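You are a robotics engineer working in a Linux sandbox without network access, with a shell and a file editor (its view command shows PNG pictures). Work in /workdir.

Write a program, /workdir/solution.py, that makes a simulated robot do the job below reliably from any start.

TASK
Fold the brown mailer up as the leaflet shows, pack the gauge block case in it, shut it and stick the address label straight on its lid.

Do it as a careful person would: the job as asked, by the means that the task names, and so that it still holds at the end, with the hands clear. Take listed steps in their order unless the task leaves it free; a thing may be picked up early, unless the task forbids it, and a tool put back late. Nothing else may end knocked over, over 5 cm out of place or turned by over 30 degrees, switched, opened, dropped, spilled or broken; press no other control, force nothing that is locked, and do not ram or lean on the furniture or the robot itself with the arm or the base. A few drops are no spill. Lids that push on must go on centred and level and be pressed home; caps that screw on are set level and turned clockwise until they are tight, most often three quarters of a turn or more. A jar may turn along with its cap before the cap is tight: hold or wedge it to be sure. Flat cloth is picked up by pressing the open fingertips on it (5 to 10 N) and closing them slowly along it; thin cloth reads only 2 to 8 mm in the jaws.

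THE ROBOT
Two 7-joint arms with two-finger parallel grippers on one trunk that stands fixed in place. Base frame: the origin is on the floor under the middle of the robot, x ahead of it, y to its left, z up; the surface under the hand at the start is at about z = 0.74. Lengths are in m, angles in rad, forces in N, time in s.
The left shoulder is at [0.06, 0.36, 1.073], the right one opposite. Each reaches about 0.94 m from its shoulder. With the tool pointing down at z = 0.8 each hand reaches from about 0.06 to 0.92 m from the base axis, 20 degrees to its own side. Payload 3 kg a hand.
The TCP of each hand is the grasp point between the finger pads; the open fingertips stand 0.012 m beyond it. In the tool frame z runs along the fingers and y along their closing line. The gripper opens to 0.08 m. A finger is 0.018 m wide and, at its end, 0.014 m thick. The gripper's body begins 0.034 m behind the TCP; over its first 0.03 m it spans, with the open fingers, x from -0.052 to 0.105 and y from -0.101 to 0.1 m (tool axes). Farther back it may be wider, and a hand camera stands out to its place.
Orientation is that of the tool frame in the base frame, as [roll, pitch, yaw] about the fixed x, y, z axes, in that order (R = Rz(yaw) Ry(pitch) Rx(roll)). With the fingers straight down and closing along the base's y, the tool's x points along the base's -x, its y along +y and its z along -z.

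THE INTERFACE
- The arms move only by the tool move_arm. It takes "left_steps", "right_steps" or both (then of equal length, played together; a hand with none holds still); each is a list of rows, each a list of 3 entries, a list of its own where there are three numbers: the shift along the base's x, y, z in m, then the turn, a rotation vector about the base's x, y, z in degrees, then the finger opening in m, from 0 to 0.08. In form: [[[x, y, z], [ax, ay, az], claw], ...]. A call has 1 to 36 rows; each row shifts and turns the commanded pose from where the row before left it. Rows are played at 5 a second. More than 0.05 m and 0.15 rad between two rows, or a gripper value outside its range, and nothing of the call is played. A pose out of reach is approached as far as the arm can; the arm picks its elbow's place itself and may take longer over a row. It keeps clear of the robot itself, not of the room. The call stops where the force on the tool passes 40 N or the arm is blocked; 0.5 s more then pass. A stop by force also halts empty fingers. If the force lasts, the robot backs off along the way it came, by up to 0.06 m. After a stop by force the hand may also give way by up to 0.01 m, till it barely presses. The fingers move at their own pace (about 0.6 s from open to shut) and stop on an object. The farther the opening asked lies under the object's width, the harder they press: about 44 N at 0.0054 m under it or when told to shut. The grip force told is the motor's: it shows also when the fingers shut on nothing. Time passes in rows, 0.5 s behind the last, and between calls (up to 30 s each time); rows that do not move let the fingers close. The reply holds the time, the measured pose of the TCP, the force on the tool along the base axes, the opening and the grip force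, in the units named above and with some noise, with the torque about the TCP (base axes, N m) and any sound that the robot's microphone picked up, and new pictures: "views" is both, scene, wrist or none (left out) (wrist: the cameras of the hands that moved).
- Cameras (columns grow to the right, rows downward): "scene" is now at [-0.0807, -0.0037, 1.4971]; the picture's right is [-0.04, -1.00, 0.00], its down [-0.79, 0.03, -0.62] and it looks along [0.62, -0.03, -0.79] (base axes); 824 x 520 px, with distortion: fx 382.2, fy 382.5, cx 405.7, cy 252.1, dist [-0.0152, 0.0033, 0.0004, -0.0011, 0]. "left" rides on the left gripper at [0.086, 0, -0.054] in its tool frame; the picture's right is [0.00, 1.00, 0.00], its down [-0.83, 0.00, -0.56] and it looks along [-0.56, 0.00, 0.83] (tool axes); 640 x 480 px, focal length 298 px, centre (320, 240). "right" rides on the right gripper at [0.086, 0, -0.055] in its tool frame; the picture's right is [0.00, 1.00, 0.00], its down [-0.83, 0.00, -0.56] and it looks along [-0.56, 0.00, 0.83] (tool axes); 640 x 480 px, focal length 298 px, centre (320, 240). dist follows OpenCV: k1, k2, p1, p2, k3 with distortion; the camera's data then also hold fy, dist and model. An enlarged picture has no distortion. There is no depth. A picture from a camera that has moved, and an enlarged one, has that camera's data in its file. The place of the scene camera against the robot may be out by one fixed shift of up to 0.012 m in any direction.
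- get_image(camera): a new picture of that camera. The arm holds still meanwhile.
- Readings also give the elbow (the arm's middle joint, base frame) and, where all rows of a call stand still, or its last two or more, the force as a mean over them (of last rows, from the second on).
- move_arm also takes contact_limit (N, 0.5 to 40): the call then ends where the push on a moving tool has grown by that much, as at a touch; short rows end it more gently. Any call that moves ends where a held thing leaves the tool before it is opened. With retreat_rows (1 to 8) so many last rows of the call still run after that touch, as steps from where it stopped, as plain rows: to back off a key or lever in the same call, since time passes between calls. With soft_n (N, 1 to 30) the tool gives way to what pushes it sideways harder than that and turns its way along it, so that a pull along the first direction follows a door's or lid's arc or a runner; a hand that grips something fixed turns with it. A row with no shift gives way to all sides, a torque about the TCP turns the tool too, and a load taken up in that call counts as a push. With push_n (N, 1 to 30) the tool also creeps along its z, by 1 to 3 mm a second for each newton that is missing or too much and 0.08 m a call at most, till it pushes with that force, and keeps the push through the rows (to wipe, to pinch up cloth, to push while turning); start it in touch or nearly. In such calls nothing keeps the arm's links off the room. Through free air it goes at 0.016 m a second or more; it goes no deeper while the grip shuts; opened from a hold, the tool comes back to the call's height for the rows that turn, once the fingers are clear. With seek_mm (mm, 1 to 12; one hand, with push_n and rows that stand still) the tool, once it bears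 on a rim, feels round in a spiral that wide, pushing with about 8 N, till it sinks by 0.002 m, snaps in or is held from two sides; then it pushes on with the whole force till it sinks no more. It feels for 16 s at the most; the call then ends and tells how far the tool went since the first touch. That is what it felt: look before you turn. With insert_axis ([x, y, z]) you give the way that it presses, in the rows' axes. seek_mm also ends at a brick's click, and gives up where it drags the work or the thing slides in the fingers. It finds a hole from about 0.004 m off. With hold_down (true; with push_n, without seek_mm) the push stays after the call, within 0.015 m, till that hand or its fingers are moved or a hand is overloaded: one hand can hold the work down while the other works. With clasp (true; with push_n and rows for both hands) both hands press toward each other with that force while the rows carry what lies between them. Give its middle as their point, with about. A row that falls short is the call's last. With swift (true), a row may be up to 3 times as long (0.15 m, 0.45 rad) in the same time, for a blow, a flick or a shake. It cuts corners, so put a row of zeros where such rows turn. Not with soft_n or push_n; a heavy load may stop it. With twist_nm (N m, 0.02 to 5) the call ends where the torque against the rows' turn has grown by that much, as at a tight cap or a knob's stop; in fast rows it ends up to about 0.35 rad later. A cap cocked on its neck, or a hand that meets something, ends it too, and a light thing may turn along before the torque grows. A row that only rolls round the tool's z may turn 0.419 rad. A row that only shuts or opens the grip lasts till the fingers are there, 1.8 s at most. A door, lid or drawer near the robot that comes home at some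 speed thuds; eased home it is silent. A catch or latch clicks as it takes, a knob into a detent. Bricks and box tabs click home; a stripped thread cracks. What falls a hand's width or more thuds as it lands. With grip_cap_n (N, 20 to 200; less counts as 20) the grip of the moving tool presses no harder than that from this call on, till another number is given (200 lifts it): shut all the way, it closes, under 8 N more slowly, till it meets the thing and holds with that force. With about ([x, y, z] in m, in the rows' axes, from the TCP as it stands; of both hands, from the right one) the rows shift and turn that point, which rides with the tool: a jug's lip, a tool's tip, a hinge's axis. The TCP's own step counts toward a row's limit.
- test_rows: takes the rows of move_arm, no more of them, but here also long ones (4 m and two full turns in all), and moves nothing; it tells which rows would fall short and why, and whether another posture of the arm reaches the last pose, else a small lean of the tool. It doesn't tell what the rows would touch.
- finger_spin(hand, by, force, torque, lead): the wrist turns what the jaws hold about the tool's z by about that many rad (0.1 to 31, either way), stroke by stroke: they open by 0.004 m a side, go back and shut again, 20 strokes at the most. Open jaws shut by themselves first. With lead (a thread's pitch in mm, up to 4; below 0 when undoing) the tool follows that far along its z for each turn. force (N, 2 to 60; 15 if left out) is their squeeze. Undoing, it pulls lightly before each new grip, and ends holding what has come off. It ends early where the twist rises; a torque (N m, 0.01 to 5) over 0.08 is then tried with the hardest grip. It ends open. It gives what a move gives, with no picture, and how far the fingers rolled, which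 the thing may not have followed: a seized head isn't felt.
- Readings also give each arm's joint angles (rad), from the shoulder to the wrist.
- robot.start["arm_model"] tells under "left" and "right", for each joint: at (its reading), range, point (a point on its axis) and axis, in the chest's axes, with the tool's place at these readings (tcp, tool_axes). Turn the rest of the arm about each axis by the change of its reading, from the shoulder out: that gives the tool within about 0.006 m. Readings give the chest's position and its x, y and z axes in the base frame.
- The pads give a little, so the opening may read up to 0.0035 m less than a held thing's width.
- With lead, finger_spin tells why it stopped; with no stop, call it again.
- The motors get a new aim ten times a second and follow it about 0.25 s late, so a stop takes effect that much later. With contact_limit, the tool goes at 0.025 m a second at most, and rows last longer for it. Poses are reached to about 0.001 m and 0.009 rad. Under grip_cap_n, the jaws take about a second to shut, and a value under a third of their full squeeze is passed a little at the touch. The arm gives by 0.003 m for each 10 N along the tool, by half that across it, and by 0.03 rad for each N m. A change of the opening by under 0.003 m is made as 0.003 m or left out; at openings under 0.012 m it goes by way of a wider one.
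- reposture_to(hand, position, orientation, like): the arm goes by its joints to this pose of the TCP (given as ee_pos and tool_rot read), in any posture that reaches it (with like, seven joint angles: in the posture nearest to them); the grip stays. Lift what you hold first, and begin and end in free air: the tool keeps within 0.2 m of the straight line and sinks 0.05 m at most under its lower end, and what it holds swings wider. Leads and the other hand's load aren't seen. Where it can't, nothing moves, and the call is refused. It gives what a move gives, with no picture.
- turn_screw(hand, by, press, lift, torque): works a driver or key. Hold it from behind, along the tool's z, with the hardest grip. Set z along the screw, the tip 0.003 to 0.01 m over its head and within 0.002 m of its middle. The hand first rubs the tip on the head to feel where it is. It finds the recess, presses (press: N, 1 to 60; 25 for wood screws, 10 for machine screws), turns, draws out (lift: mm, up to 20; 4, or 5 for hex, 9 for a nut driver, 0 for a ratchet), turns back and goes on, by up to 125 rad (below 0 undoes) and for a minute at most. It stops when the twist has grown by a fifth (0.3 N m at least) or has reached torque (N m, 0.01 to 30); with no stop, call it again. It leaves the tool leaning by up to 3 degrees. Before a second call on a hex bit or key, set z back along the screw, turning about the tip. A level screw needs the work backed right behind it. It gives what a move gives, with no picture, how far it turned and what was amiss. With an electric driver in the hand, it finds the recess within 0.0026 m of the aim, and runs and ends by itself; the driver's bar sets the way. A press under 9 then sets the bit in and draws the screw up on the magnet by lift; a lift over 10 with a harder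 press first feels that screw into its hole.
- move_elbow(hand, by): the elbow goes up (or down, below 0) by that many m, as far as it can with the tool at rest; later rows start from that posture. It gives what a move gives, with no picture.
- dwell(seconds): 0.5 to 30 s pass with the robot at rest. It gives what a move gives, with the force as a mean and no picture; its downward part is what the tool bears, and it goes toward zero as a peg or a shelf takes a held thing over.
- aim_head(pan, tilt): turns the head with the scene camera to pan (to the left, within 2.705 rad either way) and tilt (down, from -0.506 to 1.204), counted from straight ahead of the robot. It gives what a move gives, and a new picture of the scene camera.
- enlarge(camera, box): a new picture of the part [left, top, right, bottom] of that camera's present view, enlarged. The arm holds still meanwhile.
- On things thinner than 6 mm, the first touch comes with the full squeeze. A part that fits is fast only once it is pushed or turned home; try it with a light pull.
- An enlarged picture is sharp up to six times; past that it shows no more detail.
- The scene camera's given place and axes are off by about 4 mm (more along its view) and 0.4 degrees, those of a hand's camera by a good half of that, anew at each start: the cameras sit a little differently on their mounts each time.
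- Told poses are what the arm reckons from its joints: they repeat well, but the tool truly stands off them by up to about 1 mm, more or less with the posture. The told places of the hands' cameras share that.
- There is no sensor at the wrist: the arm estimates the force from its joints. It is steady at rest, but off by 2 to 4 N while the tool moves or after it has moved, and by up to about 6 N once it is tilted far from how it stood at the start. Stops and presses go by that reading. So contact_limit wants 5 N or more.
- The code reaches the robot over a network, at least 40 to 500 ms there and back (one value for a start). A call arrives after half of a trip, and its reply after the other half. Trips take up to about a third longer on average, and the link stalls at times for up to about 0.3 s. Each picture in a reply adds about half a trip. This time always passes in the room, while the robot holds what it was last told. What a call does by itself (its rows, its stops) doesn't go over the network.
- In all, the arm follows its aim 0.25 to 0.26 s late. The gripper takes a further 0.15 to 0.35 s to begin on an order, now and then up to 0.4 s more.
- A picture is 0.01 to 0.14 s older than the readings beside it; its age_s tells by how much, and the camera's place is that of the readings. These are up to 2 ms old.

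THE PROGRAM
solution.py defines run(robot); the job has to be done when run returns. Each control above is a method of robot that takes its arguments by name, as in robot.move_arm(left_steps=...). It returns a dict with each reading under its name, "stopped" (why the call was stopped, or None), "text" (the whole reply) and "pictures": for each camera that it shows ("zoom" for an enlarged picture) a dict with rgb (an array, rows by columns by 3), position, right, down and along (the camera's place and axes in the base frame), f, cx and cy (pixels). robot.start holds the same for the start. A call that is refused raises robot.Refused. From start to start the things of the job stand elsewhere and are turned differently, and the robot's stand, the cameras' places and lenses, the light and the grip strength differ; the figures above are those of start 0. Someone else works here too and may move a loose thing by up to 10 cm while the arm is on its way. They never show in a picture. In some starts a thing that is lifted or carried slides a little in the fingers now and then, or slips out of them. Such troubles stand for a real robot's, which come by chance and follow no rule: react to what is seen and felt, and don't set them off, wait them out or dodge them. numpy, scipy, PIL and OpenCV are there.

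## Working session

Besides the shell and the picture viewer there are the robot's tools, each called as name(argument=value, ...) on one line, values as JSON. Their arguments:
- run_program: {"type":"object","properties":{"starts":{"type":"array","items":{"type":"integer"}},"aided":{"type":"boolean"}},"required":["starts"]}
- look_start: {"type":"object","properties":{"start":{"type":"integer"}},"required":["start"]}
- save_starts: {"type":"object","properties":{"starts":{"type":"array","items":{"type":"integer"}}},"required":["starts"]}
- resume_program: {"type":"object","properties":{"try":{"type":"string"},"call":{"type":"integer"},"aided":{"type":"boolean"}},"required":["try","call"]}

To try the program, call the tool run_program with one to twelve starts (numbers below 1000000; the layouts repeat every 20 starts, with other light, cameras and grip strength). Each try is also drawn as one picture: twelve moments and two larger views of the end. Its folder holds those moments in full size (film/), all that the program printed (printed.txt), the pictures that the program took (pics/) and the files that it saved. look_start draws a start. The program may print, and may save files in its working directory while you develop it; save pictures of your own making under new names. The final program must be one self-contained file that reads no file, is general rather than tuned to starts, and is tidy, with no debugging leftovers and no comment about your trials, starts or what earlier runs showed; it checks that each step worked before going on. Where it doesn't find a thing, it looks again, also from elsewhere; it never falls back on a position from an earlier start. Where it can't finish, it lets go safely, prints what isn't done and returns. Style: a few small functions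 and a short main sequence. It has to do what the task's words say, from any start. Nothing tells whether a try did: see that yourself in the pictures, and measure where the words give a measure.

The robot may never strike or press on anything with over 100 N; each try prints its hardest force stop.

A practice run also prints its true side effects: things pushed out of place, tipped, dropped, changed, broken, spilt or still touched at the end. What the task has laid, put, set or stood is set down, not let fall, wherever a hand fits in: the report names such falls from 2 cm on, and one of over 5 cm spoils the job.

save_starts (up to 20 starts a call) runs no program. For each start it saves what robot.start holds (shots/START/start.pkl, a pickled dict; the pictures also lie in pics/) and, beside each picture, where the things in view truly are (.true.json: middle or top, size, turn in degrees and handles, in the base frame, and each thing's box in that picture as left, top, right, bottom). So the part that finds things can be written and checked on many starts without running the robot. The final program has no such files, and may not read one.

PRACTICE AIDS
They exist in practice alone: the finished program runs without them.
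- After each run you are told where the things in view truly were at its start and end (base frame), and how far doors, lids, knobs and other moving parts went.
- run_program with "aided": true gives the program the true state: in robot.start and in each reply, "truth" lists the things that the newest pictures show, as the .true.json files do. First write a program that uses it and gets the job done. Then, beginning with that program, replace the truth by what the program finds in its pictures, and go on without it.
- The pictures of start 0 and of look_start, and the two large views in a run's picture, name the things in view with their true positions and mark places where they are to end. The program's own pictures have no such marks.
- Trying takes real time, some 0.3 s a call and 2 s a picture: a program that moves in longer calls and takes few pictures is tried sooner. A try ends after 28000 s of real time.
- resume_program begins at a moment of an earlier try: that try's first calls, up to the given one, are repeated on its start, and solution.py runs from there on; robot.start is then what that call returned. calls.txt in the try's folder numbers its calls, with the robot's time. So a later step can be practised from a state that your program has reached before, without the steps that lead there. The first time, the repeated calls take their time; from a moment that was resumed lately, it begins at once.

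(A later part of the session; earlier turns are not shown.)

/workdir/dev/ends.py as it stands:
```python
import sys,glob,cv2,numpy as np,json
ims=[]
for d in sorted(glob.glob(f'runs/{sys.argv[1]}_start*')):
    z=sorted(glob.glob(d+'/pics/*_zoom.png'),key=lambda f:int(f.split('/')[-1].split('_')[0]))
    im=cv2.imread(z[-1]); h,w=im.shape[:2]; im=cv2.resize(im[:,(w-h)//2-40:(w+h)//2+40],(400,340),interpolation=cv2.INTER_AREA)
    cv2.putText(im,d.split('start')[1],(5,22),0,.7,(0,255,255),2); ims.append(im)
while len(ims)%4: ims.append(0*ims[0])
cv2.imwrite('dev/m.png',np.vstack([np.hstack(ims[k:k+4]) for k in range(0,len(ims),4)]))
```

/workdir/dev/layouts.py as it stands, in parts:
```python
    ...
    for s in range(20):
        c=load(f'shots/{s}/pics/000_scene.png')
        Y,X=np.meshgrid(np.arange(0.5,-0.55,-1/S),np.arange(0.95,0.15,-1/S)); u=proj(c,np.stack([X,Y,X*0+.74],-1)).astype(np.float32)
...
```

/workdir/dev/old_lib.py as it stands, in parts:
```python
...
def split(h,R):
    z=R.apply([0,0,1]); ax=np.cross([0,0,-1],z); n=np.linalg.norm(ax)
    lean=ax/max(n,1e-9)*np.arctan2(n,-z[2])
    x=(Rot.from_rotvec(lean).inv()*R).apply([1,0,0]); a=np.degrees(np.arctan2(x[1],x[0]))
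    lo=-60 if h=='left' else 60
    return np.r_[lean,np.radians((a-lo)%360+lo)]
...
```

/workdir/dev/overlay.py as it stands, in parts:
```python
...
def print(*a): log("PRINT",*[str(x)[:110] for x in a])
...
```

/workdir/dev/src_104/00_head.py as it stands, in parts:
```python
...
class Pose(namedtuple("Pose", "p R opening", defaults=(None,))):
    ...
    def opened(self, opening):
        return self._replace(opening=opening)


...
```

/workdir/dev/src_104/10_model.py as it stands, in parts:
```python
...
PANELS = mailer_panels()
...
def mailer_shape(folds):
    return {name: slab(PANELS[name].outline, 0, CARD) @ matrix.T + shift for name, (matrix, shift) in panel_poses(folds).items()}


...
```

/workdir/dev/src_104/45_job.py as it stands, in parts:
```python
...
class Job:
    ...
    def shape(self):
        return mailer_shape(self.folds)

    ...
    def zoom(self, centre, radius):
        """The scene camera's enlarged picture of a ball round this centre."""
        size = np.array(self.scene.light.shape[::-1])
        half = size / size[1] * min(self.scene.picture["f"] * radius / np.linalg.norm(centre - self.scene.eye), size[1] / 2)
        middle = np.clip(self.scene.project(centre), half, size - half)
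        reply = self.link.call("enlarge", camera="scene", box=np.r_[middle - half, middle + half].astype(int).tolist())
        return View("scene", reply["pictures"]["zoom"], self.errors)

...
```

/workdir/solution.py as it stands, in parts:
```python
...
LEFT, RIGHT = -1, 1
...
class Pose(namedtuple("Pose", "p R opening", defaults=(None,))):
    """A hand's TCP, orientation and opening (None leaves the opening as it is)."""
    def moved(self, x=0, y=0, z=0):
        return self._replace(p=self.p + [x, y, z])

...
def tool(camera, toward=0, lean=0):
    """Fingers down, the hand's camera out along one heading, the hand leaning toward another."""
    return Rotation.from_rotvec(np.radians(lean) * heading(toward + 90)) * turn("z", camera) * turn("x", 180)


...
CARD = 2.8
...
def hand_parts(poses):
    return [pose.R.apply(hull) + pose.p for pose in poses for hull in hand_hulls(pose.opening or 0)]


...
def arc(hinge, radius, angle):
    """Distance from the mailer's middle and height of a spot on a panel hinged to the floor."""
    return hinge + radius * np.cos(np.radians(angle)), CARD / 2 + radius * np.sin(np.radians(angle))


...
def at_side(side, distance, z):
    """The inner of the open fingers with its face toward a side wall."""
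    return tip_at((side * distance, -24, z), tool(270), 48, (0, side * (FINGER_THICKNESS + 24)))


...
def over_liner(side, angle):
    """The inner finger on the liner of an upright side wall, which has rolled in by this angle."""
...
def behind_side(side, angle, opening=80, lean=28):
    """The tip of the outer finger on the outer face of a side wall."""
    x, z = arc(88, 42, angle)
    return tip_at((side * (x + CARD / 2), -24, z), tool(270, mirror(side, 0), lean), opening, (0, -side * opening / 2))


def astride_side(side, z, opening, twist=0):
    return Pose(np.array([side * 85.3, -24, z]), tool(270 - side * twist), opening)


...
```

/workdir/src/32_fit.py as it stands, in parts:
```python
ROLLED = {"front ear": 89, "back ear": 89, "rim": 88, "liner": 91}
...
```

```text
truly, parts that move: brown mailer right inner wall turns from 90 (shut) to 0 (open) degrees: 0 at the start, 0 to 108.9 on the way, 89.5 at the end; brown mailer right wall top turns from 90 (shut) to 0 (open) degrees: 0 at the start, 0 to 98.4 on the way, 89.7 at the end; brown mailer right front ear turns from 90 (shut) to 0 (open) degrees: -0 at the start, -34 to 153.5 on the way, 89.4 at the end; brown mailer right outer wall turns from 90 (shut) to 0 (open) degrees: -0 at the start, -0.1 to 90.5 on the way, 89.4 at the end; brown mailer right back ear turns from 90 (shut) to 0 (open) degrees: 0 at the start, -27.9 to 150.3 on the way, 89.4 at the end; brown mailer left inner wall turns from 90 (shut) to 0 (open) degrees: 0 at the start, 0 to 131.9 on the way, 93.5 at the end; brown mailer front wall turns from 90 (shut) to 0 (open) degrees: 0 at the start, 0 to 148.1 on the way, 89.3 at the end; brown mailer left wall top turns from 90 (shut) to 0 (open) degrees: 0 at the start, -0.7 to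 87.9 on the way, 85.6 at the end
The mailer is folded, packed, shut and labelled.

start 227: the program ran to its end; ended at 1537 s after 813 calls; force stops 0; side effects: gauge block case was let fall 3 cm into its place; picture: runs/106_start227/film.png
truly, at the start (base frame, m): brown mailer middle [0.562, -0.181, 0.741], turned -77.0 degrees; gauge block case middle [0.733, -0.317, 0.752], turned 11.0 degrees; brown mailer inside top [0.566, -0.18, 0.743], turned -77.0 degrees; address label middle [0.686, 0.148, 0.815], turned -104.0 degrees; brown mailer right front ear middle [0.512, -0.302, 0.741], turned to -0.0 degrees (shut 90.0, open 0.0); brown mailer front wall middle [0.487, -0.198, 0.741], turned to 0.0 degrees (shut 90.0, open 0.0); square plug gauge middle [0.524, -0.507, 0.786], turned -90.0 degrees; brown mailer right outer wall middle [0.587, -0.291, 0.741], turned to -0.0 degrees (shut 90.0, open 0.0); brown mailer right wall top middle [0.593, -0.318, 0.741], turned to 0.0 degrees (shut 90.0, open 0.0); label feeder middle [0.728, 0.138, 0.777], turned -104.0 degrees; brown mailer right inner wall middle [0.599, -0.345, 0.741], turned to 0.0 degrees (shut 90.0, open 0.0); small round plug gauge middle [0.58, -0.507, 0.786], turned -90.0 degrees; brown mailer left inner wall middle [0.525, -0.017, 0.741], turned to 0.0 degrees (shut 90.0, open 0.0); brown mailer left wall top middle [0.531, -0.043, 0.741], turned to 0.0 degrees (shut 90.0, open 0.0); brown mailer left back ear middle [0.612, -0.059, 0.741], turned to 0.0 degrees (shut 90.0, open 0.0); brown mailer left front ear middle [0.464, -0.093, 0.741], turned to -0.0 degrees (shut 90.0, open 0.0)
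truly, at the end (base frame, m): brown mailer middle [0.49, -0.006, 0.741], turned -79.0 degrees; address label middle [0.493, -0.026, 0.79], turned -78.0 degrees; square plug gauge middle [0.524, -0.507, 0.786], turned -90.0 degrees; small round plug gauge middle [0.58, -0.507, 0.786], turned -90.0 degrees; triangle plug gauge middle [0.636, -0.507, 0.786], turned -90.0 degrees; gauge holder middle [0.608, -0.507, 0.748], turned -90.0 degrees; large round plug gauge middle [0.692, -0.507, 0.786], turned -90.0 degrees; valve block middle [0.598, -0.662, 0.753], turned -90.0 degrees
truly, parts that move: brown mailer right front ear turns from 90 (shut) to 0 (open) degrees: -0 at the start, -34.5 to 153.5 on the way, 89.4 at the end; brown mailer front wall turns from 90 (shut) to 0 (open) degrees: 0 at the start, 0 to 148.3 on the way, 89.3 at the end; brown mailer right outer wall turns from 90 (shut) to 0 (open) degrees: -0 at the start, -0.1 to 90.5 on the way, 89.4 at the end; brown mailer right wall top turns from 90 (shut) to 0 (open) degrees: 0 at the start, 0 to 88.4 on the way, 86.7 at the end; brown mailer right inner wall turns from 90 (shut) to 0 (open) degrees: 0 at the start, 0 to 109.6 on the way, 92.5 at the end; brown mailer left inner wall turns from 90 (shut) to 0 (open) degrees: 0 at the start, 0 to 130.1 on the way, 95.1 at the end; brown mailer left wall top turns from 90 (shut) to 0 (open) degrees: 0 at the start, -0.6 to 86 on the way, 84 at the end; brown mailer left back ear turns from 90 (shut) to 0 (open) degrees: 0 at the start, -27.8 to 149.9 on the way, 89.5 at the end
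Trying to pack the case: the gauge block case seems to have been moved
Trying to pack the case: stopped in row 7 (right hand): the held thing left the tool; the commanded pose is now the measured one
The mailer is folded, packed, shut and labelled.

start 228: the program ran to its end; ended at 1532 s after 872 calls; force stops 0; side effects: none; picture: runs/106_start228/film.png
truly, at the start (base frame, m): brown mailer middle [0.374, -0.068, 0.741], turned -80.0 degrees; gauge block case middle [0.532, -0.291, 0.752], turned -147.0 degrees; brown mailer inside top [0.378, -0.068, 0.743], turned -80.0 degrees; address label middle [0.497, 0.179, 0.815], turned -92.0 degrees; small round plug gauge middle [0.43, -0.457, 0.786], turned -90.0 degrees; square plug gauge middle [0.374, -0.457, 0.786], turned -90.0 degrees; triangle plug gauge middle [0.486, -0.457, 0.786], turned -90.0 degrees; label feeder middle [0.54, 0.178, 0.777], turned -92.0 degrees; brown mailer right inner wall middle [0.402, -0.234, 0.741], turned to 0.0 degrees (shut 90.0, open 0.0); large round plug gauge middle [0.542, -0.457, 0.786], turned -90.0 degrees; brown mailer right wall top middle [0.397, -0.207, 0.741], turned to 0.0 degrees (shut 90.0, open 0.0); gauge holder middle [0.458, -0.457, 0.748], turned -90.0 degrees; brown mailer right outer wall middle [0.393, -0.18, 0.741], turned to -0.0 degrees (shut 90.0, open 0.0); brown mailer right back ear middle [0.466, -0.162, 0.741], turned to 0.0 degrees (shut 90.0, open 0.0); brown mailer right front ear middle [0.317, -0.187, 0.741], turned to -0.0 degrees (shut 90.0, open 0.0); mailer leaflet middle [0.81, -0.011, 0.873], turned -90.0 degrees
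truly, at the end (base frame, m): brown mailer middle [0.478, -0.055, 0.741], turned -68.0 degrees; address label middle [0.485, -0.075, 0.79], turned -68.0 degrees; small round plug gauge middle [0.43, -0.457, 0.786], turned -90.0 degrees; square plug gauge middle [0.374, -0.457, 0.786], turned -90.0 degrees; triangle plug gauge middle [0.486, -0.457, 0.786], turned -90.0 degrees; large round plug gauge middle [0.542, -0.457, 0.786], turned -90.0 degrees; gauge holder middle [0.458, -0.457, 0.748], turned -90.0 degrees; valve block middle [0.448, -0.612, 0.753], turned -90.0 degrees; label feeder middle [0.54, 0.178, 0.777], turned -92.0 degrees; brown mailer right wall top middle [0.509, -0.134, 0.791], turned to 86.8 degrees (shut 90.0, open 0.0); brown mailer right front ear middle [0.481, -0.145, 0.765], turned to 89.4 degrees (shut 90.0, open 0.0)
truly, parts that move: brown mailer right inner wall turns from 90 (shut) to 0 (open) degrees: 0 at the start, 0 to 111.3 on the way, 92.4 at the end; brown mailer right wall top turns from 90 (shut) to 0 (open) degrees: 0 at the start, 0 to 88.2 on the way, 86.8 at the end; brown mailer right outer wall turns from 90 (shut) to 0 (open) degrees: -0 at the start, -0.1 to 90.6 on the way, 89.4 at the end; brown mailer right back ear turns from 90 (shut) to 0 (open) degrees: 0 at the start, -30.4 to 150.3 on the way, 89.4 at the end; brown mailer right front ear turns from 90 (shut) to 0 (open) degrees: -0 at the start, -27.9 to 154.1 on the way, 89.4 at the end; brown mailer right lid wing turns from 90 (shut) to 0 (open) degrees: 0 at the start, 0 to 153.9 on the way, 90.4 at the end; brown mailer back wall turns from 90 (shut) to 0 (open) degrees: -0 at the start, -0.1 to 149 on the way, 91.2 at the end; brown mailer front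 wall turns from 90 (shut) to 0 (open) degrees: 0 at the start, 0 to 146.6 on the way, 89.3 at the end
The mailer is folded, packed, shut and labelled.
```

```bash
cd /workdir; python3 dev/ends.py 106; cat > dev/seq.sh <<'E'
awk '{c=substr($3,1,1); c=substr($4,1,1); if($4=="get_image")c="I"; if($4=="enlarge")c="Z"; if($4=="dwell")c="D["$1"@"$2"]"; if($4=="reposture_to")c="r"; printf "%s",c} END{print ""}' $1/calls.txt | sed 's/\(mr\)\{2,\}/~/g'
E
for s in 220 227 216; do echo "== $s"; bash dev/seq.sh runs/106_start$s; done; ls runs/106_start220/film
```

```text
== 220
~aIZmrImrImrI~ImrImrI~IZ~IZZ~mImmmmmmmmmmmm~ZII~mImmmmmmmmmmmmmmm~ZIIZ~mImmmmmmmmD[111@196.0]mmm~ZIIZ~mImmmmmmmmmmmmmD[142@247.8]mmmmmmmm~ZIIZ~mImmmmmmmmmm~ZII~mImmmmmmmmD[196@343.2]mmmm~ZIIZ~mImmmmmmmmmmm~ZII~mImmmmmmmmmD[248@438.4]mmmm~ZIIZ~mImmmmmmmmmm~ZII~mImmmmmmmmmm~ZII~mImmmmmmmmD[321@567.8]mmmm~ZIIZ~mImmmmmmmmmm~ZII~mImmmmmmmmmmD[373@657.4]mmmm~ZIIZ~mImmmmmmmmmm~ZII~mImmmmmmmmD[423@751.2]mmmm~ZIIZ~mImmmmmmmmmm~ZII~mImmmmmmmmmmmmmmmmmmmmmmmmmmmmmmmmmmmmmmmmmmmmmmmmmmmm~ZIIZ~mImmmmmmmmmm~ZII~mImmmmmmmmmmmmmD[567@1000.1]mmmmmmmmmmmmmmmmmmmmmmmmmmmmmmmmmmmmmmmmmmmmmmmmmmmmmmmmmmm~ZIIZ~mImmmmmmmmD[649@1139.3]mmmmmrmmmm~ZIIZ~mImmmmmmmmmmmmmmmmmmmmmmD[702@1231.2]mmmmmmmmmmmmmmmmmmmmmmm~ZIIZ~mImmmmmmmD[747@1311.0]mmmmmm~ZIIZ~mImmmmmmmD[775@1360.0]mmmmmm~ZIIZ~mImmmmmmmmmm~ZII~IZmrmImmmmImmmmmmm~ZIIZ~IZmrIZ~IZmrmImmmmImImmmmmm~ZIIZZZ~mImmmmmmmmmmmmmmm~ZIIZZ~mImmmmD[934@1600.0]mm~ZIIZ~mImmmmmmmmmD[960@1659.9]mmm~ZII~IZmrmImmmmmm~mImmmmmm~ZIIZZZ~mImmmmm~ZIIZ~
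== 227
m~aIZmrImrImrI~ImrImrI~IZ~IZZ~mImmmmmmmmmmmm~ZII~mImmmmmmmmmmmmmm~ZIIZ~mImmmmmmmmmD[112@217.1]mmm~ZIIZ~mImmmmmmmmmmmD[141@273.5]mmmmmmmm~ZIIZ~mImmmmmmmmmm~ZII~mImmmmmmmmD[195@381.8]mmmm~ZIIZ~mImmmmmmmmmD[223@439.6]mmmm~ZIIZ~mImmmmmmmmmm~ZII~mImmmmmmmmD[273@536.0]mmmm~ZIIZ~mImmmmmmmmmm~ZII~mImmmmmmmmD[323@630.8]mmmm~ZIIZ~mImmmmmmmmmD[351@688.9]mmmm~ZIIZ~mImmmmmmmmmmmmmD[383@759.0]mmmmmmmmmmmmmmmmmmmmmmmmmmmmmmmmm~ZIIZ~mImmmmmmmmmm~ZII~mImmmmmmmmmmmmmmD[468@914.3]mmmmmmmmmmmmmmmmmmmmmmmmm~ZIIZ~mImmmmmmmD[515@1001.0]mmmmmm~ZIIZ~mImmmmmmmD[543@1053.8]mmmmmm~ZIIZ~mImmmmmmmmmm~ZII~IZmrmImmmm~ZIIZZ~IZmrmImmmmImD[628@1186.2]mmmm~ZIIZ~IZmrIZ~IZmrmImmmmImImmmmmm~ZIIZZ~ZIIZZ~mImmmmD[710@1324.2]mm~ZIIZ~mImmmmmmmmmD[736@1389.5]mmm~ZII~IZmrmImmmmmm~mImmmmmm~ZIIZZZ~mImmmmm~ZIIZ~
== 216
m~aIZmrImrImrI~ImrImrI~IZ~IZZ~mImmmmmmmmmmmm~ZII~mImmmmmmmmmmmmmmm~ZIIZ~mImmmmmmmmD[112@195.9]mmm~ZIIZ~mImmmmmmmmmm~ZII~mImmmmmmmmmmmmD[165@281.5]mmmmmmmm~ZIIZ~mImmmmmmmmmm~ZII~mImmmmmmmmD[219@379.4]mmmm~ZIIZ~mImmmmmmmmmm~ZII~mImmmmmmmmD[269@466.6]mmmm~ZIIZ~mImmmmmmmmD[296@518.5]mmmm~ZIIZ~mImmmmmmmmmm~ZII~mImmmmmmmmD[346@603.3]mmmm~ZIIZ~mImmmmmmmmmm~ZII~mImmmmmmmmmD[397@691.1]mmmm~ZIIZ~mImmmmmmmmmm~ZII~mImmmmmmmmmmmmmmmmD[455@796.3]mmmmmmmmmmmmmmmmmmmmmmmmmmmm~ZIIZ~mImmmmmmmmmmmmmmmmmmmmmmmD[521@916.2]mmmmmmmmmmD[532@931.6]mmmmmmmmmmmmmmmm~ZIIZ~mImmmmmmmD[570@995.6]mmmmmm~ZIIZ~mImmmmmmmD[598@1044.3]mmmmmm~ZIIZ~mImmmmmmmmmm~ZII~IZmrmImmmmImD[652@1124.6]mmmm~ZIIZ~IZmrIZ~IZmrmImmmmmm~IZmrmImmmmImImmmmmm~ZIIZZ~ZIIZZ~mImmmmD[750@1263.6]mm~ZIIZ~mImmmmmmmmmD[776@1323.5]mmm~ZII~IZmrmImmmmmm~mImmmmmm~ZIIZZZ~mImmmmm~ZIIZ~
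00_0s.png
01_40s.png
02_110s.png
03_175s.png
04_275s.png
05_438s.png
06_674s.png
07_836s.png
08_1037s.png
09_1279s.png
10_1653s.png
11_1793s.png
```

View /workdir/dev/m.png

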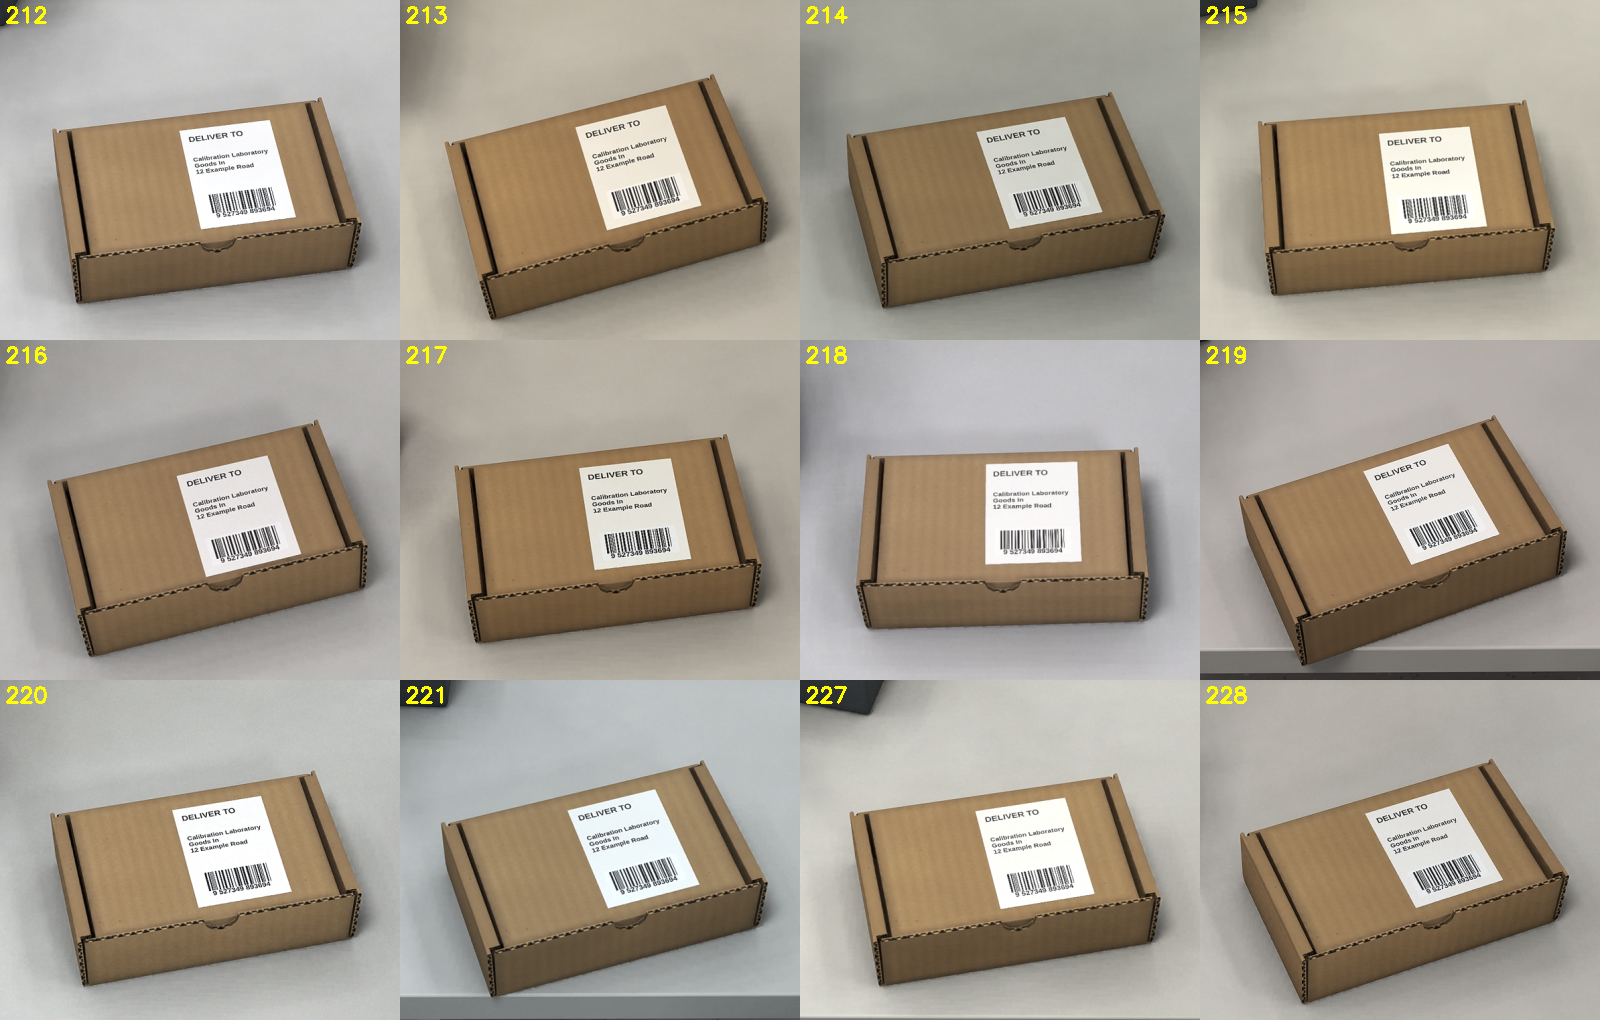

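```bash
cd /workdir; cat > dev/packed.py <<'E'
import sys,glob,cv2,numpy as np
ims=[]
for r in sys.argv[1:]:
  for d in sorted(glob.glob(f'runs/{r}_start*')):
    P=sorted(glob.glob(d+'/pics/*.png'),key=lambda f:int(f.split('/')[-1].split('_')[0]))
    k=[i for i,f in enumerate(P) if f.endswith('scene.png')][-1]
    z=[f for f in P[:k] if f.endswith('zoom.png')]
    # zooms before the label step: [.., packed check, (follow), after tuck, (follow), after lid]
    im=cv2.imread(z[-3]); h,w=im.shape[:2]; im=cv2.resize(im[:,(w-h)//2:(w+h)//2],(250,250),interpolation=cv2.INTER_AREA)
    cv2.putText(im,d.split('start')[1],(5,22),0,.7,(0,255,255),2); ims.append(im)
cv2.imwrite('dev/m.png',np.vstack([np.hstack(ims[k:k+6]) for k in range(0,len(ims),6)]))
E
python3 dev/packed.py 104 106; ls runs/106_start220/pics | grep png | awk -F_ '$1>440 && $1<800' | tr '\n' ' '
```

```text
455_zoom.png 456_left.png 457_right.png 463_right.png 482_zoom.png 483_left.png 484_right.png 485_zoom.png 491_left.png 507_zoom.png 508_left.png 509_right.png 515_right.png 574_zoom.png 575_left.png 576_right.png 577_zoom.png 584_left.png 599_zoom.png 600_left.png 601_right.png 607_left.png 688_zoom.png 689_left.png 690_right.png 691_zoom.png 697_left.png 728_zoom.png 729_left.png 730_right.png 731_zoom.png 737_left.png 789_zoom.png 790_left.png 791_right.png 792_zoom.png 799_left.png 
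```

View /workdir/dev/m.png

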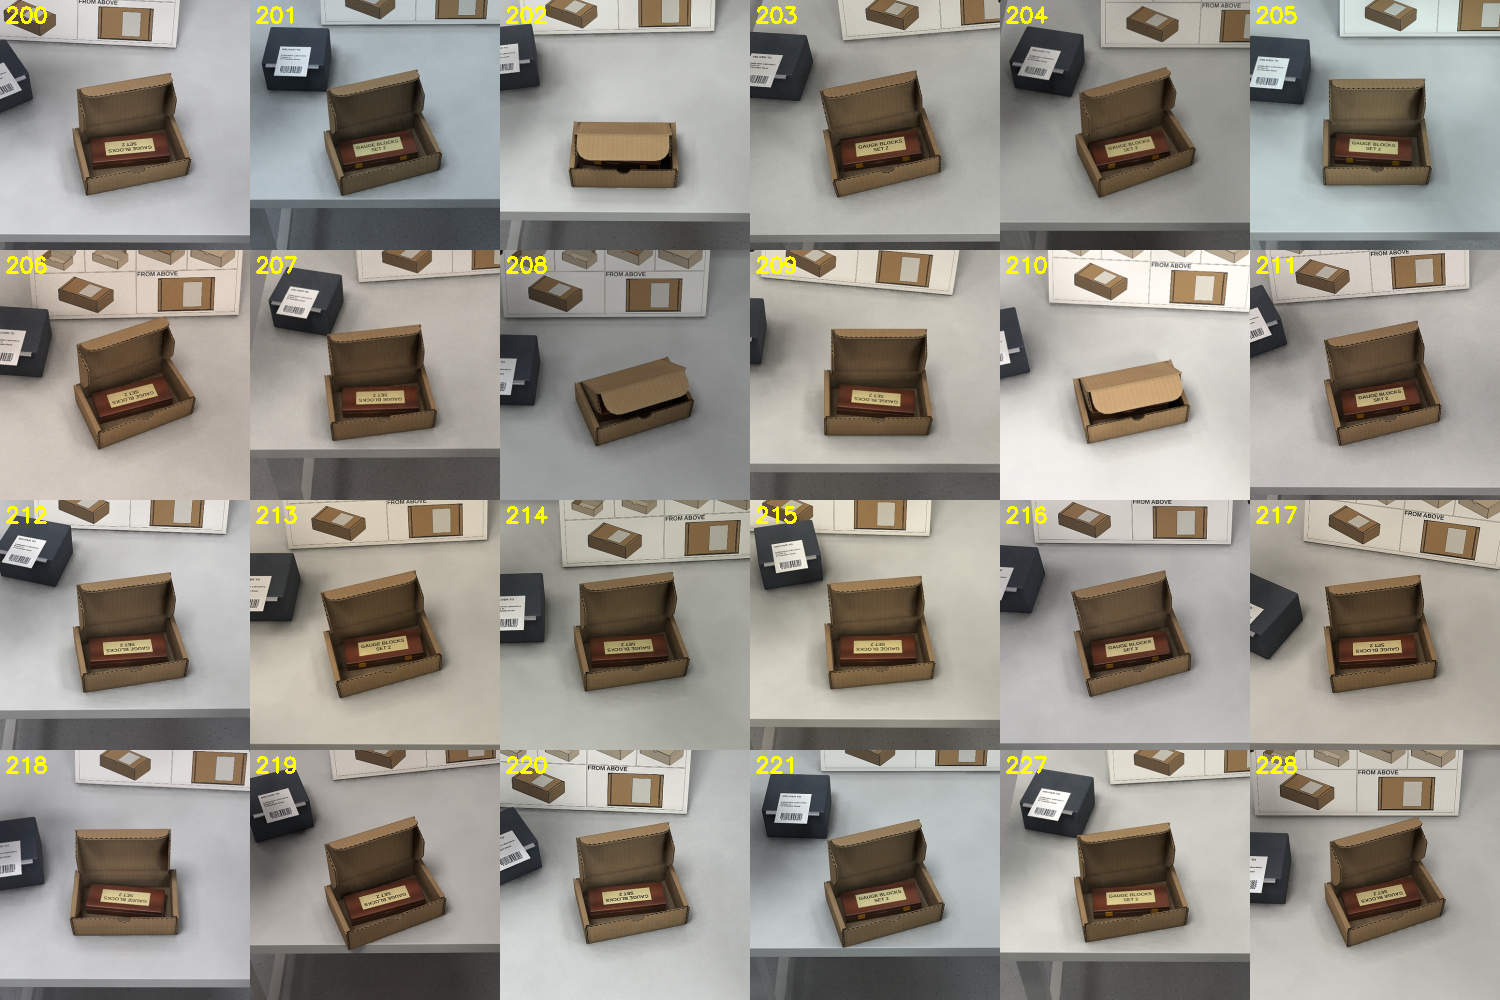

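```bash
cd /workdir; python3 - <<'E'
import cv2,numpy as np
d='runs/106_start220/'
def im(f,crop=None):
    a=cv2.imread(d+f)
    if crop: a=a[crop[0]:crop[1],crop[2]:crop[3]]
    a=cv2.resize(a,(480,320),interpolation=cv2.INTER_AREA); cv2.putText(a,f.split('/')[1][:-4],(5,22),0,.7,(0,255,255),2); return a
c=(80,340,170,560)
rows=[[im('film/05_438s.png',c),im('film/07_836s.png',c),im('film/08_1037s.png',c)],[im('pics/688_zoom.png'),im('pics/728_zoom.png'),im('film/09_1279s.png',c)]]
cv2.imwrite('dev/m.png',np.vstack([np.hstack(r) for r in rows]))
E
sed -n '636,652p' runs/106_start220/calls.txt | tr '\n' ';'
```

```text
636 1115.8 s reposture_to;637 1116.8 s move_arm;638 1119.8 s reposture_to;639 1121.4 s move_arm;640 1121.5 s get_image;641 1122.7 s move_arm;642 1124.0 s move_arm;643 1125.6 s move_arm;644 1126.6 s move_arm;645 1128.5 s move_arm;646 1130.0 s move_arm;647 1136.0 s move_arm;648 1138.2 s move_arm;649 1139.3 s dwell;650 1140.8 s move_arm;651 1142.5 s move_arm;652 1144.1 s move_arm;
```

View /workdir/dev/m.png

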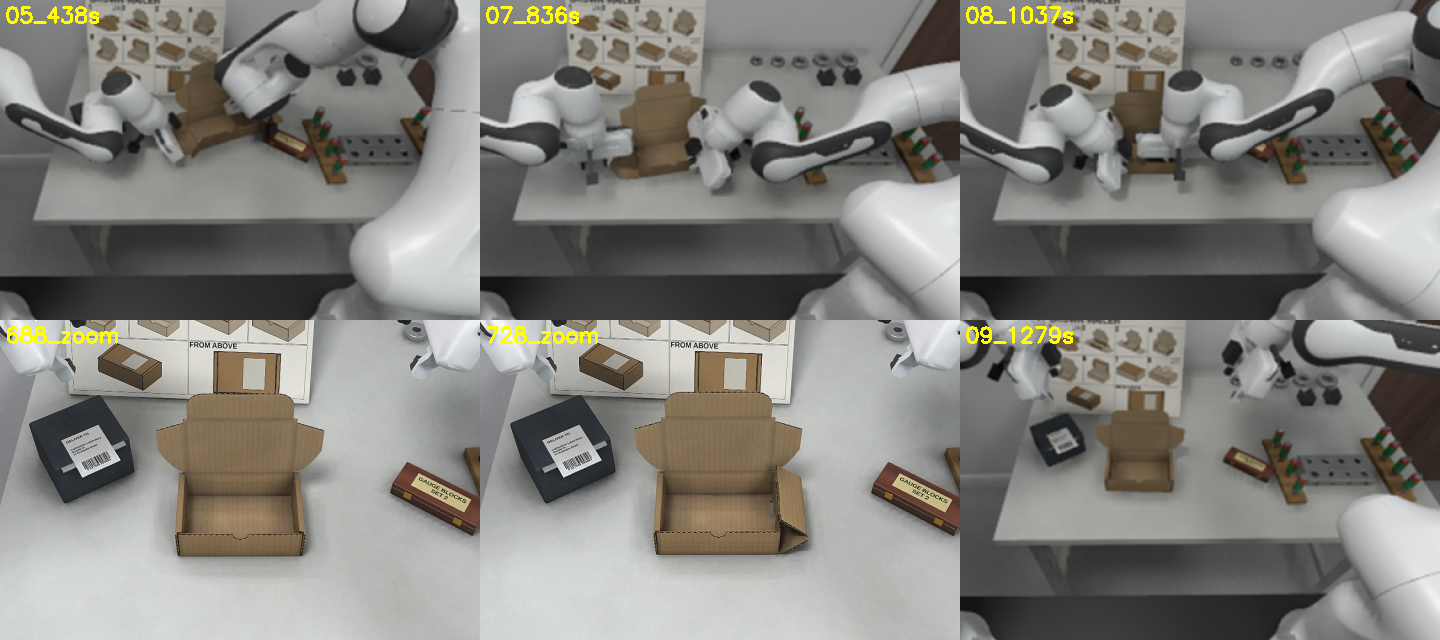

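```bash
cd /workdir; grep -l "other arm" runs/*/log.txt runs/*/printed.txt 2>/dev/null | head; cat > dev/gap.py <<'E'
import numpy as np
exec(open('/workdir/solution.py').read())
from scipy.optimize import linprog
from scipy.spatial import ConvexHull
def gap(A,B):
    # signed separation along the best of many directions
    D=np.r_[ConvexHull(A).equations[:,:3],-ConvexHull(B).equations[:,:3],DIRS]
    return ((B@D.T).min(0)-(A@D.T).max(0)).max()
rng=np.random.default_rng(0); DIRS=rng.normal(size=(3000,3)); DIRS/=np.linalg.norm(DIRS,axis=1)[:,None]
def hands(p,q):
    g=[(gap(a,b),i,j) for i,a in enumerate(hand_parts([p])) for j,b in enumerate(hand_parts([q]))]
    m=min(g); return round(m[0],1),m[1:]
if __name__=='__main__':
    side=RIGHT
    for lean,x in ((28,52),(33,53),(36,52)):
        grip=Pose(np.array([-x,-52.5,36+CARD/2-2]),tool(180,180,lean),0)
        print('lean',lean,x)
        for name,p in [('at110',at_side(side,*arc(88,76,110)))]+[(f'liner{a}',over_liner(side,a)) for a in (60,90,115)]+[('beh80',behind_side(side,91)),('beh48',behind_side(side,91,48,0))]+[(f'close{w}@{z0:.0f}',astride_side(side,np.interp(w,[24,48],[36,z0]),w).moved(x=4.7-w/2)) for z0 in (over_liner(side,115).p[2],behind_side(side,91,48,0).p[2]) for w in (44,36,24)]+[('seat',astride_side(side,17,0))]:
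            print('  ',name,p.p.round(),*hands(grip,p),end=';')
        print()
E
python3 dev/gap.py
```

```text
runs/013_start0/log.txt
runs/016_start0/log.txt
runs/021_start0/log.txt
runs/022_start0/log.txt
runs/034_start0/log.txt
runs/038_start0/log.txt
runs/050_start0/log.txt
runs/078_start0/log.txt
runs/078_start9/log.txt
runs/088_start79/log.txt
lean 28 52
   at110 [100. -24.  85.] 38.6 (4, 2);   liner60 [ 89. -24.  86.] 29.2 (4, 2);   liner90 [ 77. -24.  64.] 8.9 (4, 2);   liner115 [ 78. -24.  51.] 4.0 (4, 2);   beh80 [ 59. -24.  73.] 34.8 (4, 1);   beh48 [ 65. -24.  55.] -6.2 (4, 2);   close44@51 [ 68. -24.  49.] -5.8 (4, 2);   close36@51 [ 72. -24.  44.] -1.8 (4, 2);   close24@51 [ 78. -24.  36.] 4.2 (4, 2);   close44@55 [ 68. -24.  52.] -4.8 (4, 2);   close36@55 [ 72. -24.  46.] -1.8 (4, 2);   close24@55 [ 78. -24.  36.] 4.2 (4, 2);   seat [ 85. -24.  17.] 11.5 (4, 2);
lean 33 53
   at110 [100. -24.  85.] 44.5 (4, 2);   liner60 [ 89. -24.  86.] 35.6 (4, 2);   liner90 [ 77. -24.  64.] 14.2 (4, 2);   liner115 [ 78. -24.  51.] 10.6 (4, 2);   beh80 [ 59. -24.  73.] 41.7 (4, 1);   beh48 [ 65. -24.  55.] -1.0 (4, 2);   close44@51 [ 68. -24.  49.] 0.9 (4, 2);   close36@51 [ 72. -24.  44.] 4.9 (4, 2);   close24@51 [ 78. -24.  36.] 10.9 (4, 2);   close44@55 [ 68. -24.  52.] 0.9 (4, 2);   close36@55 [ 72. -24.  46.] 4.9 (4, 2);   close24@55 [ 78. -24.  36.] 10.9 (4, 2);   seat [ 85. -24.  17.] 18.2 (4, 2);
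lean 36 52
   at110 [100. -24.  85.] 46.1 (4, 2);   liner60 [ 89. -24.  86.] 37.2 (4, 2);   liner90 [ 77. -24.  64.] 15.8 (4, 2);   liner115 [ 78. -24.  51.] 13.1 (4, 2);   beh80 [ 59. -24.  73.] 44.3 (4, 1);   beh48 [ 65. -24.  55.] 0.6 (4, 2);   close44@51 [ 68. -24.  49.] 3.4 (4, 2);   close36@51 [ 72. -24.  44.] 7.4 (4, 2);   close24@51 [ 78. -24.  36.] 13.4 (4, 2);   close44@55 [ 68. -24.  52.] 3.4 (4, 2);   close36@55 [ 72. -24.  46.] 7.4 (4, 2);   close24@55 [ 78. -24.  36.] 13.4 (4, 2);   seat [ 85. -24.  17.] 20.7 (4, 2);
```

```bash
cd /workdir; for f in runs/050_start0 runs/078_start0 runs/078_start9 runs/088_start79; do echo "== $f"; grep -A2 "other arm" $f/log.txt | cut -c1-200 | head -4; done; python3 - <<'E'
import cv2,numpy as np
a=cv2.imread('runs/106_start220/film/08_1037s.png')[100:290,220:450]
b=cv2.imread('runs/106_start220/film/07_836s.png')[100:290,200:430]
cv2.imwrite('dev/m.png',cv2.resize(np.hstack([a,b]),None,fx=3,fy=3,interpolation=cv2.INTER_CUBIC))
E
```

```text
== runs/050_start0
   >> left hand out of reach, approached as far as the arm can: row 2 (row 2: the arm would meet the other arm; short by 0.02 m and 0.0 rad)
OFF left [ 0.0001 -0.0007 -0.0404] 0.1 ['left hand out of reach, approached as far as the arm can: row 2 (row 2: the arm would meet the other arm; short by 0.02 m and 0.0 rad)']
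 l [-0.68, 1.26, 1.45, 2.46, -1.46, 1.26, 1.75] [0.35, 0.49, 1.16] r [1.84, 0.48, -0.96, 2.73, 2.06, 0.7, -2.58] [0.08, -0.16, 1.33]
== runs/078_start0
@636.1 >> left hand out of reach, approached as far as the arm can: row 26 (row 26: the arm would meet the other arm; short by 0.01 m and 0.017 rad)
PRINT Trying to fold the left front ear: left hand out of reach, approached as far as the arm can: row 26 (row 26: the arm would meet the other arm; short by 0.01 m and 0.017 rad)
   at fold_ear:888 prepare:725 make_room:1108 carry_tray:1066 FW=86 BW=81 LBE=90 LFE=-22 RBE=89 RFE=90 [426. -17. -87.] [138.3 -66.1  46.6] [-1.1  0.7  1.3] [198.7   6.4 300. ] [0.2 0.8 0.9]
@642.2 >> left hand out of reach, approached as far as the arm can: row 2 (row 2: the arm would meet the other arm; short by 0.01 m and 0.0 rad)
== runs/078_start9
@506.7 >> left hand out of reach, approached as far as the arm can: row 24 (row 24: the arm would meet the other arm; short by 0.004 m and 0.0 rad)
PRINT Trying to fold the left front ear: left hand out of reach, approached as far as the arm can: row 24 (row 24: the arm would meet the other arm; short by 0.004 m and 0.0 rad)
   at fold_ear:888 prepare:725 make_room:1108 carry_tray:1066 FW=86 BW=80 LBE=88 LFE=-19 RBE=88 RFE=90 [500. -12. -86.] [139.1 -44.7  45.9] [-0.3 -1.  -0.4] [200.1  16.1 300. ] [-2.3  1.   0.9]
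@511.4 >> left hand out of reach, approached as far as the arm can: row 1 (row 1: the arm would meet the other arm; short by 0.004 m and 0.0 rad)
== runs/088_start79
@1340.9 >> right hand out of reach, : row 2 (row 2: the arm would meet the other arm; short by 0.027 m and 0.0 rad)
PRINT Trying to shut the lid: right hand out of reach, approached as far as the arm can: row 2 (row 2: the arm would
   at shut_lid:1220 reach:393 descend:389 FW=91 BW=91 L=53 TF=50 LBE=90 LFE=90 LOW=90 LWT=82 LIW=98 LLW=95 RBE=89 RFE=89 ROW=89 RWT=86 RIW=93 RLW=93 [580.  57. -80.] [-0.5 28.2 94.6] [ 0.  -0.4  2.4] 
--
```

View /workdir/dev/m.png

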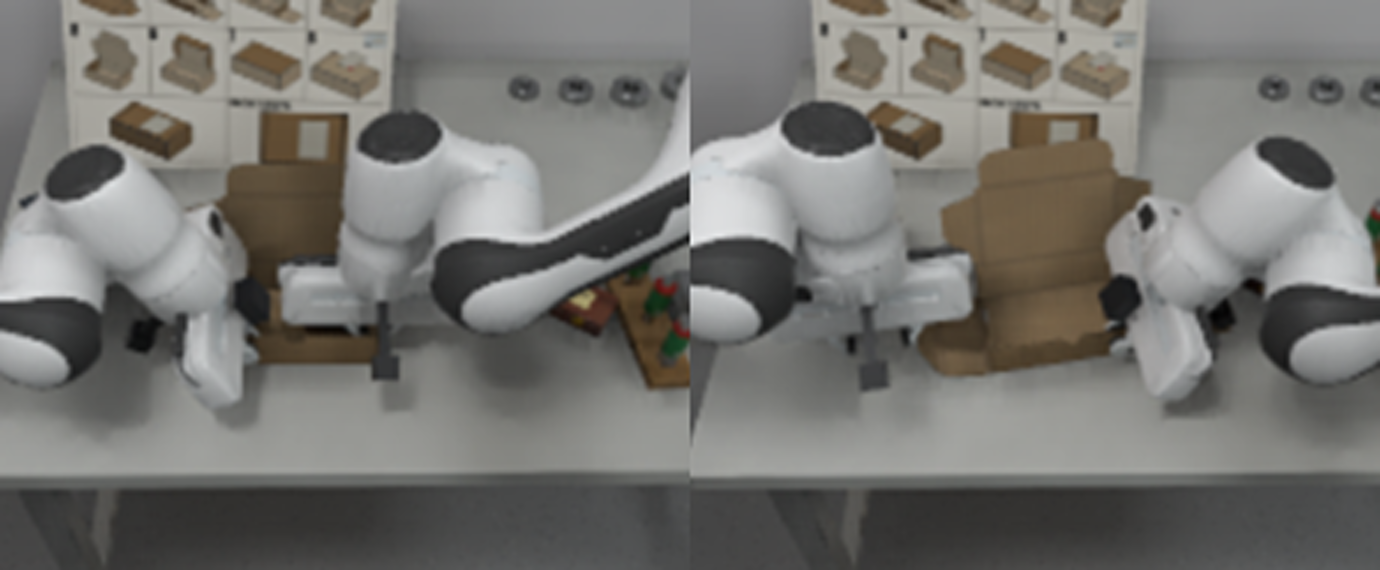

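```bash
cd /workdir; cat > dev/gap2.py <<'E'
__name__='x'
exec(open('/workdir/dev/gap.py').read())
side=RIGHT
done={**dict.fromkeys(PANELS,0.),'front':89,'back':90,**{f'left {k}':v for k,v in {**ROLLED,'wall':90}.items()}}
S=mailer_shape(done)
for lean,x,z in ((28,52,36),(34,54,40),(35,55,41),(36,55,42),(38,54,42)):
    grip=Pose(np.array([-x,-52.5,z+CARD/2-2]),tool(180,180,lean),0)
    print('lean',lean,x,z,end=': ')
    z0=over_liner(side,115).p[2]
    for name,p in [('liner115',over_liner(side,115)),('beh48',behind_side(side,91,48,0)),('close44',astride_side(side,np.interp(44,[24,48],[36,z0]),44).moved(x=4.7-22))]:
        print(name,hands(grip,p)[0],end='; ')
    for o in (0,30):
      print('wall',o,min(round(gap(h,S[n].reshape(-1,3)),1) for h in hand_parts([grip.opened(o)]) for n in ('left liner','left rim','left wall')),end='; ')
    print('low',min(h[:,2].min() for h in hand_parts([grip])[2:]).round())
E
python3 dev/gap2.py; python3 - <<'E'
import cv2,numpy as np,glob
d='runs/106_start220/pics/'
Z=[f for f in sorted(glob.glob(d+'*zoom.png')) if 100<int(f.split('/')[-1][:-9])<300 ]
Z=[f for f in Z if glob.glob(d+f"{int(f.split('/')[-1][:-9])+1:03d}_left.png") and glob.glob(d+f"{int(f.split('/')[-1][:-9])+2:03d}_right.png")]
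ims=[]
for f in Z[:8]:
    a=cv2.resize(cv2.imread(f),(390,246),interpolation=cv2.INTER_AREA); cv2.putText(a,f.split('/')[-1][:-9],(5,22),0,.7,(0,255,255),2); ims.append(a)
while len(ims)%4: ims.append(0*ims[0])
cv2.imwrite('dev/m.png',np.vstack([np.hstack(ims[k:k+4]) for k in range(0,len(ims),4)]))
E
```

```text
lean 28 52 36: liner115 4.0; beh48 -6.2; close44 -5.8; wall 0 6.0; wall 30 6.0; low 35.0
lean 34 54 40: liner115 12.8; beh48 -0.3; close44 3.1; wall 0 5.2; wall 30 5.2; low 27.0
lean 35 55 41: liner115 15.0; beh48 1.9; close44 5.2; wall 0 4.6; wall 30 4.6; low 27.0
lean 36 55 42: liner115 16.1; beh48 3.0; close44 6.4; wall 0 4.8; wall 30 4.8; low 26.0
lean 38 54 42: liner115 17.5; beh48 4.4; close44 7.7; wall 0 4.8; wall 30 4.8; low 22.0
```

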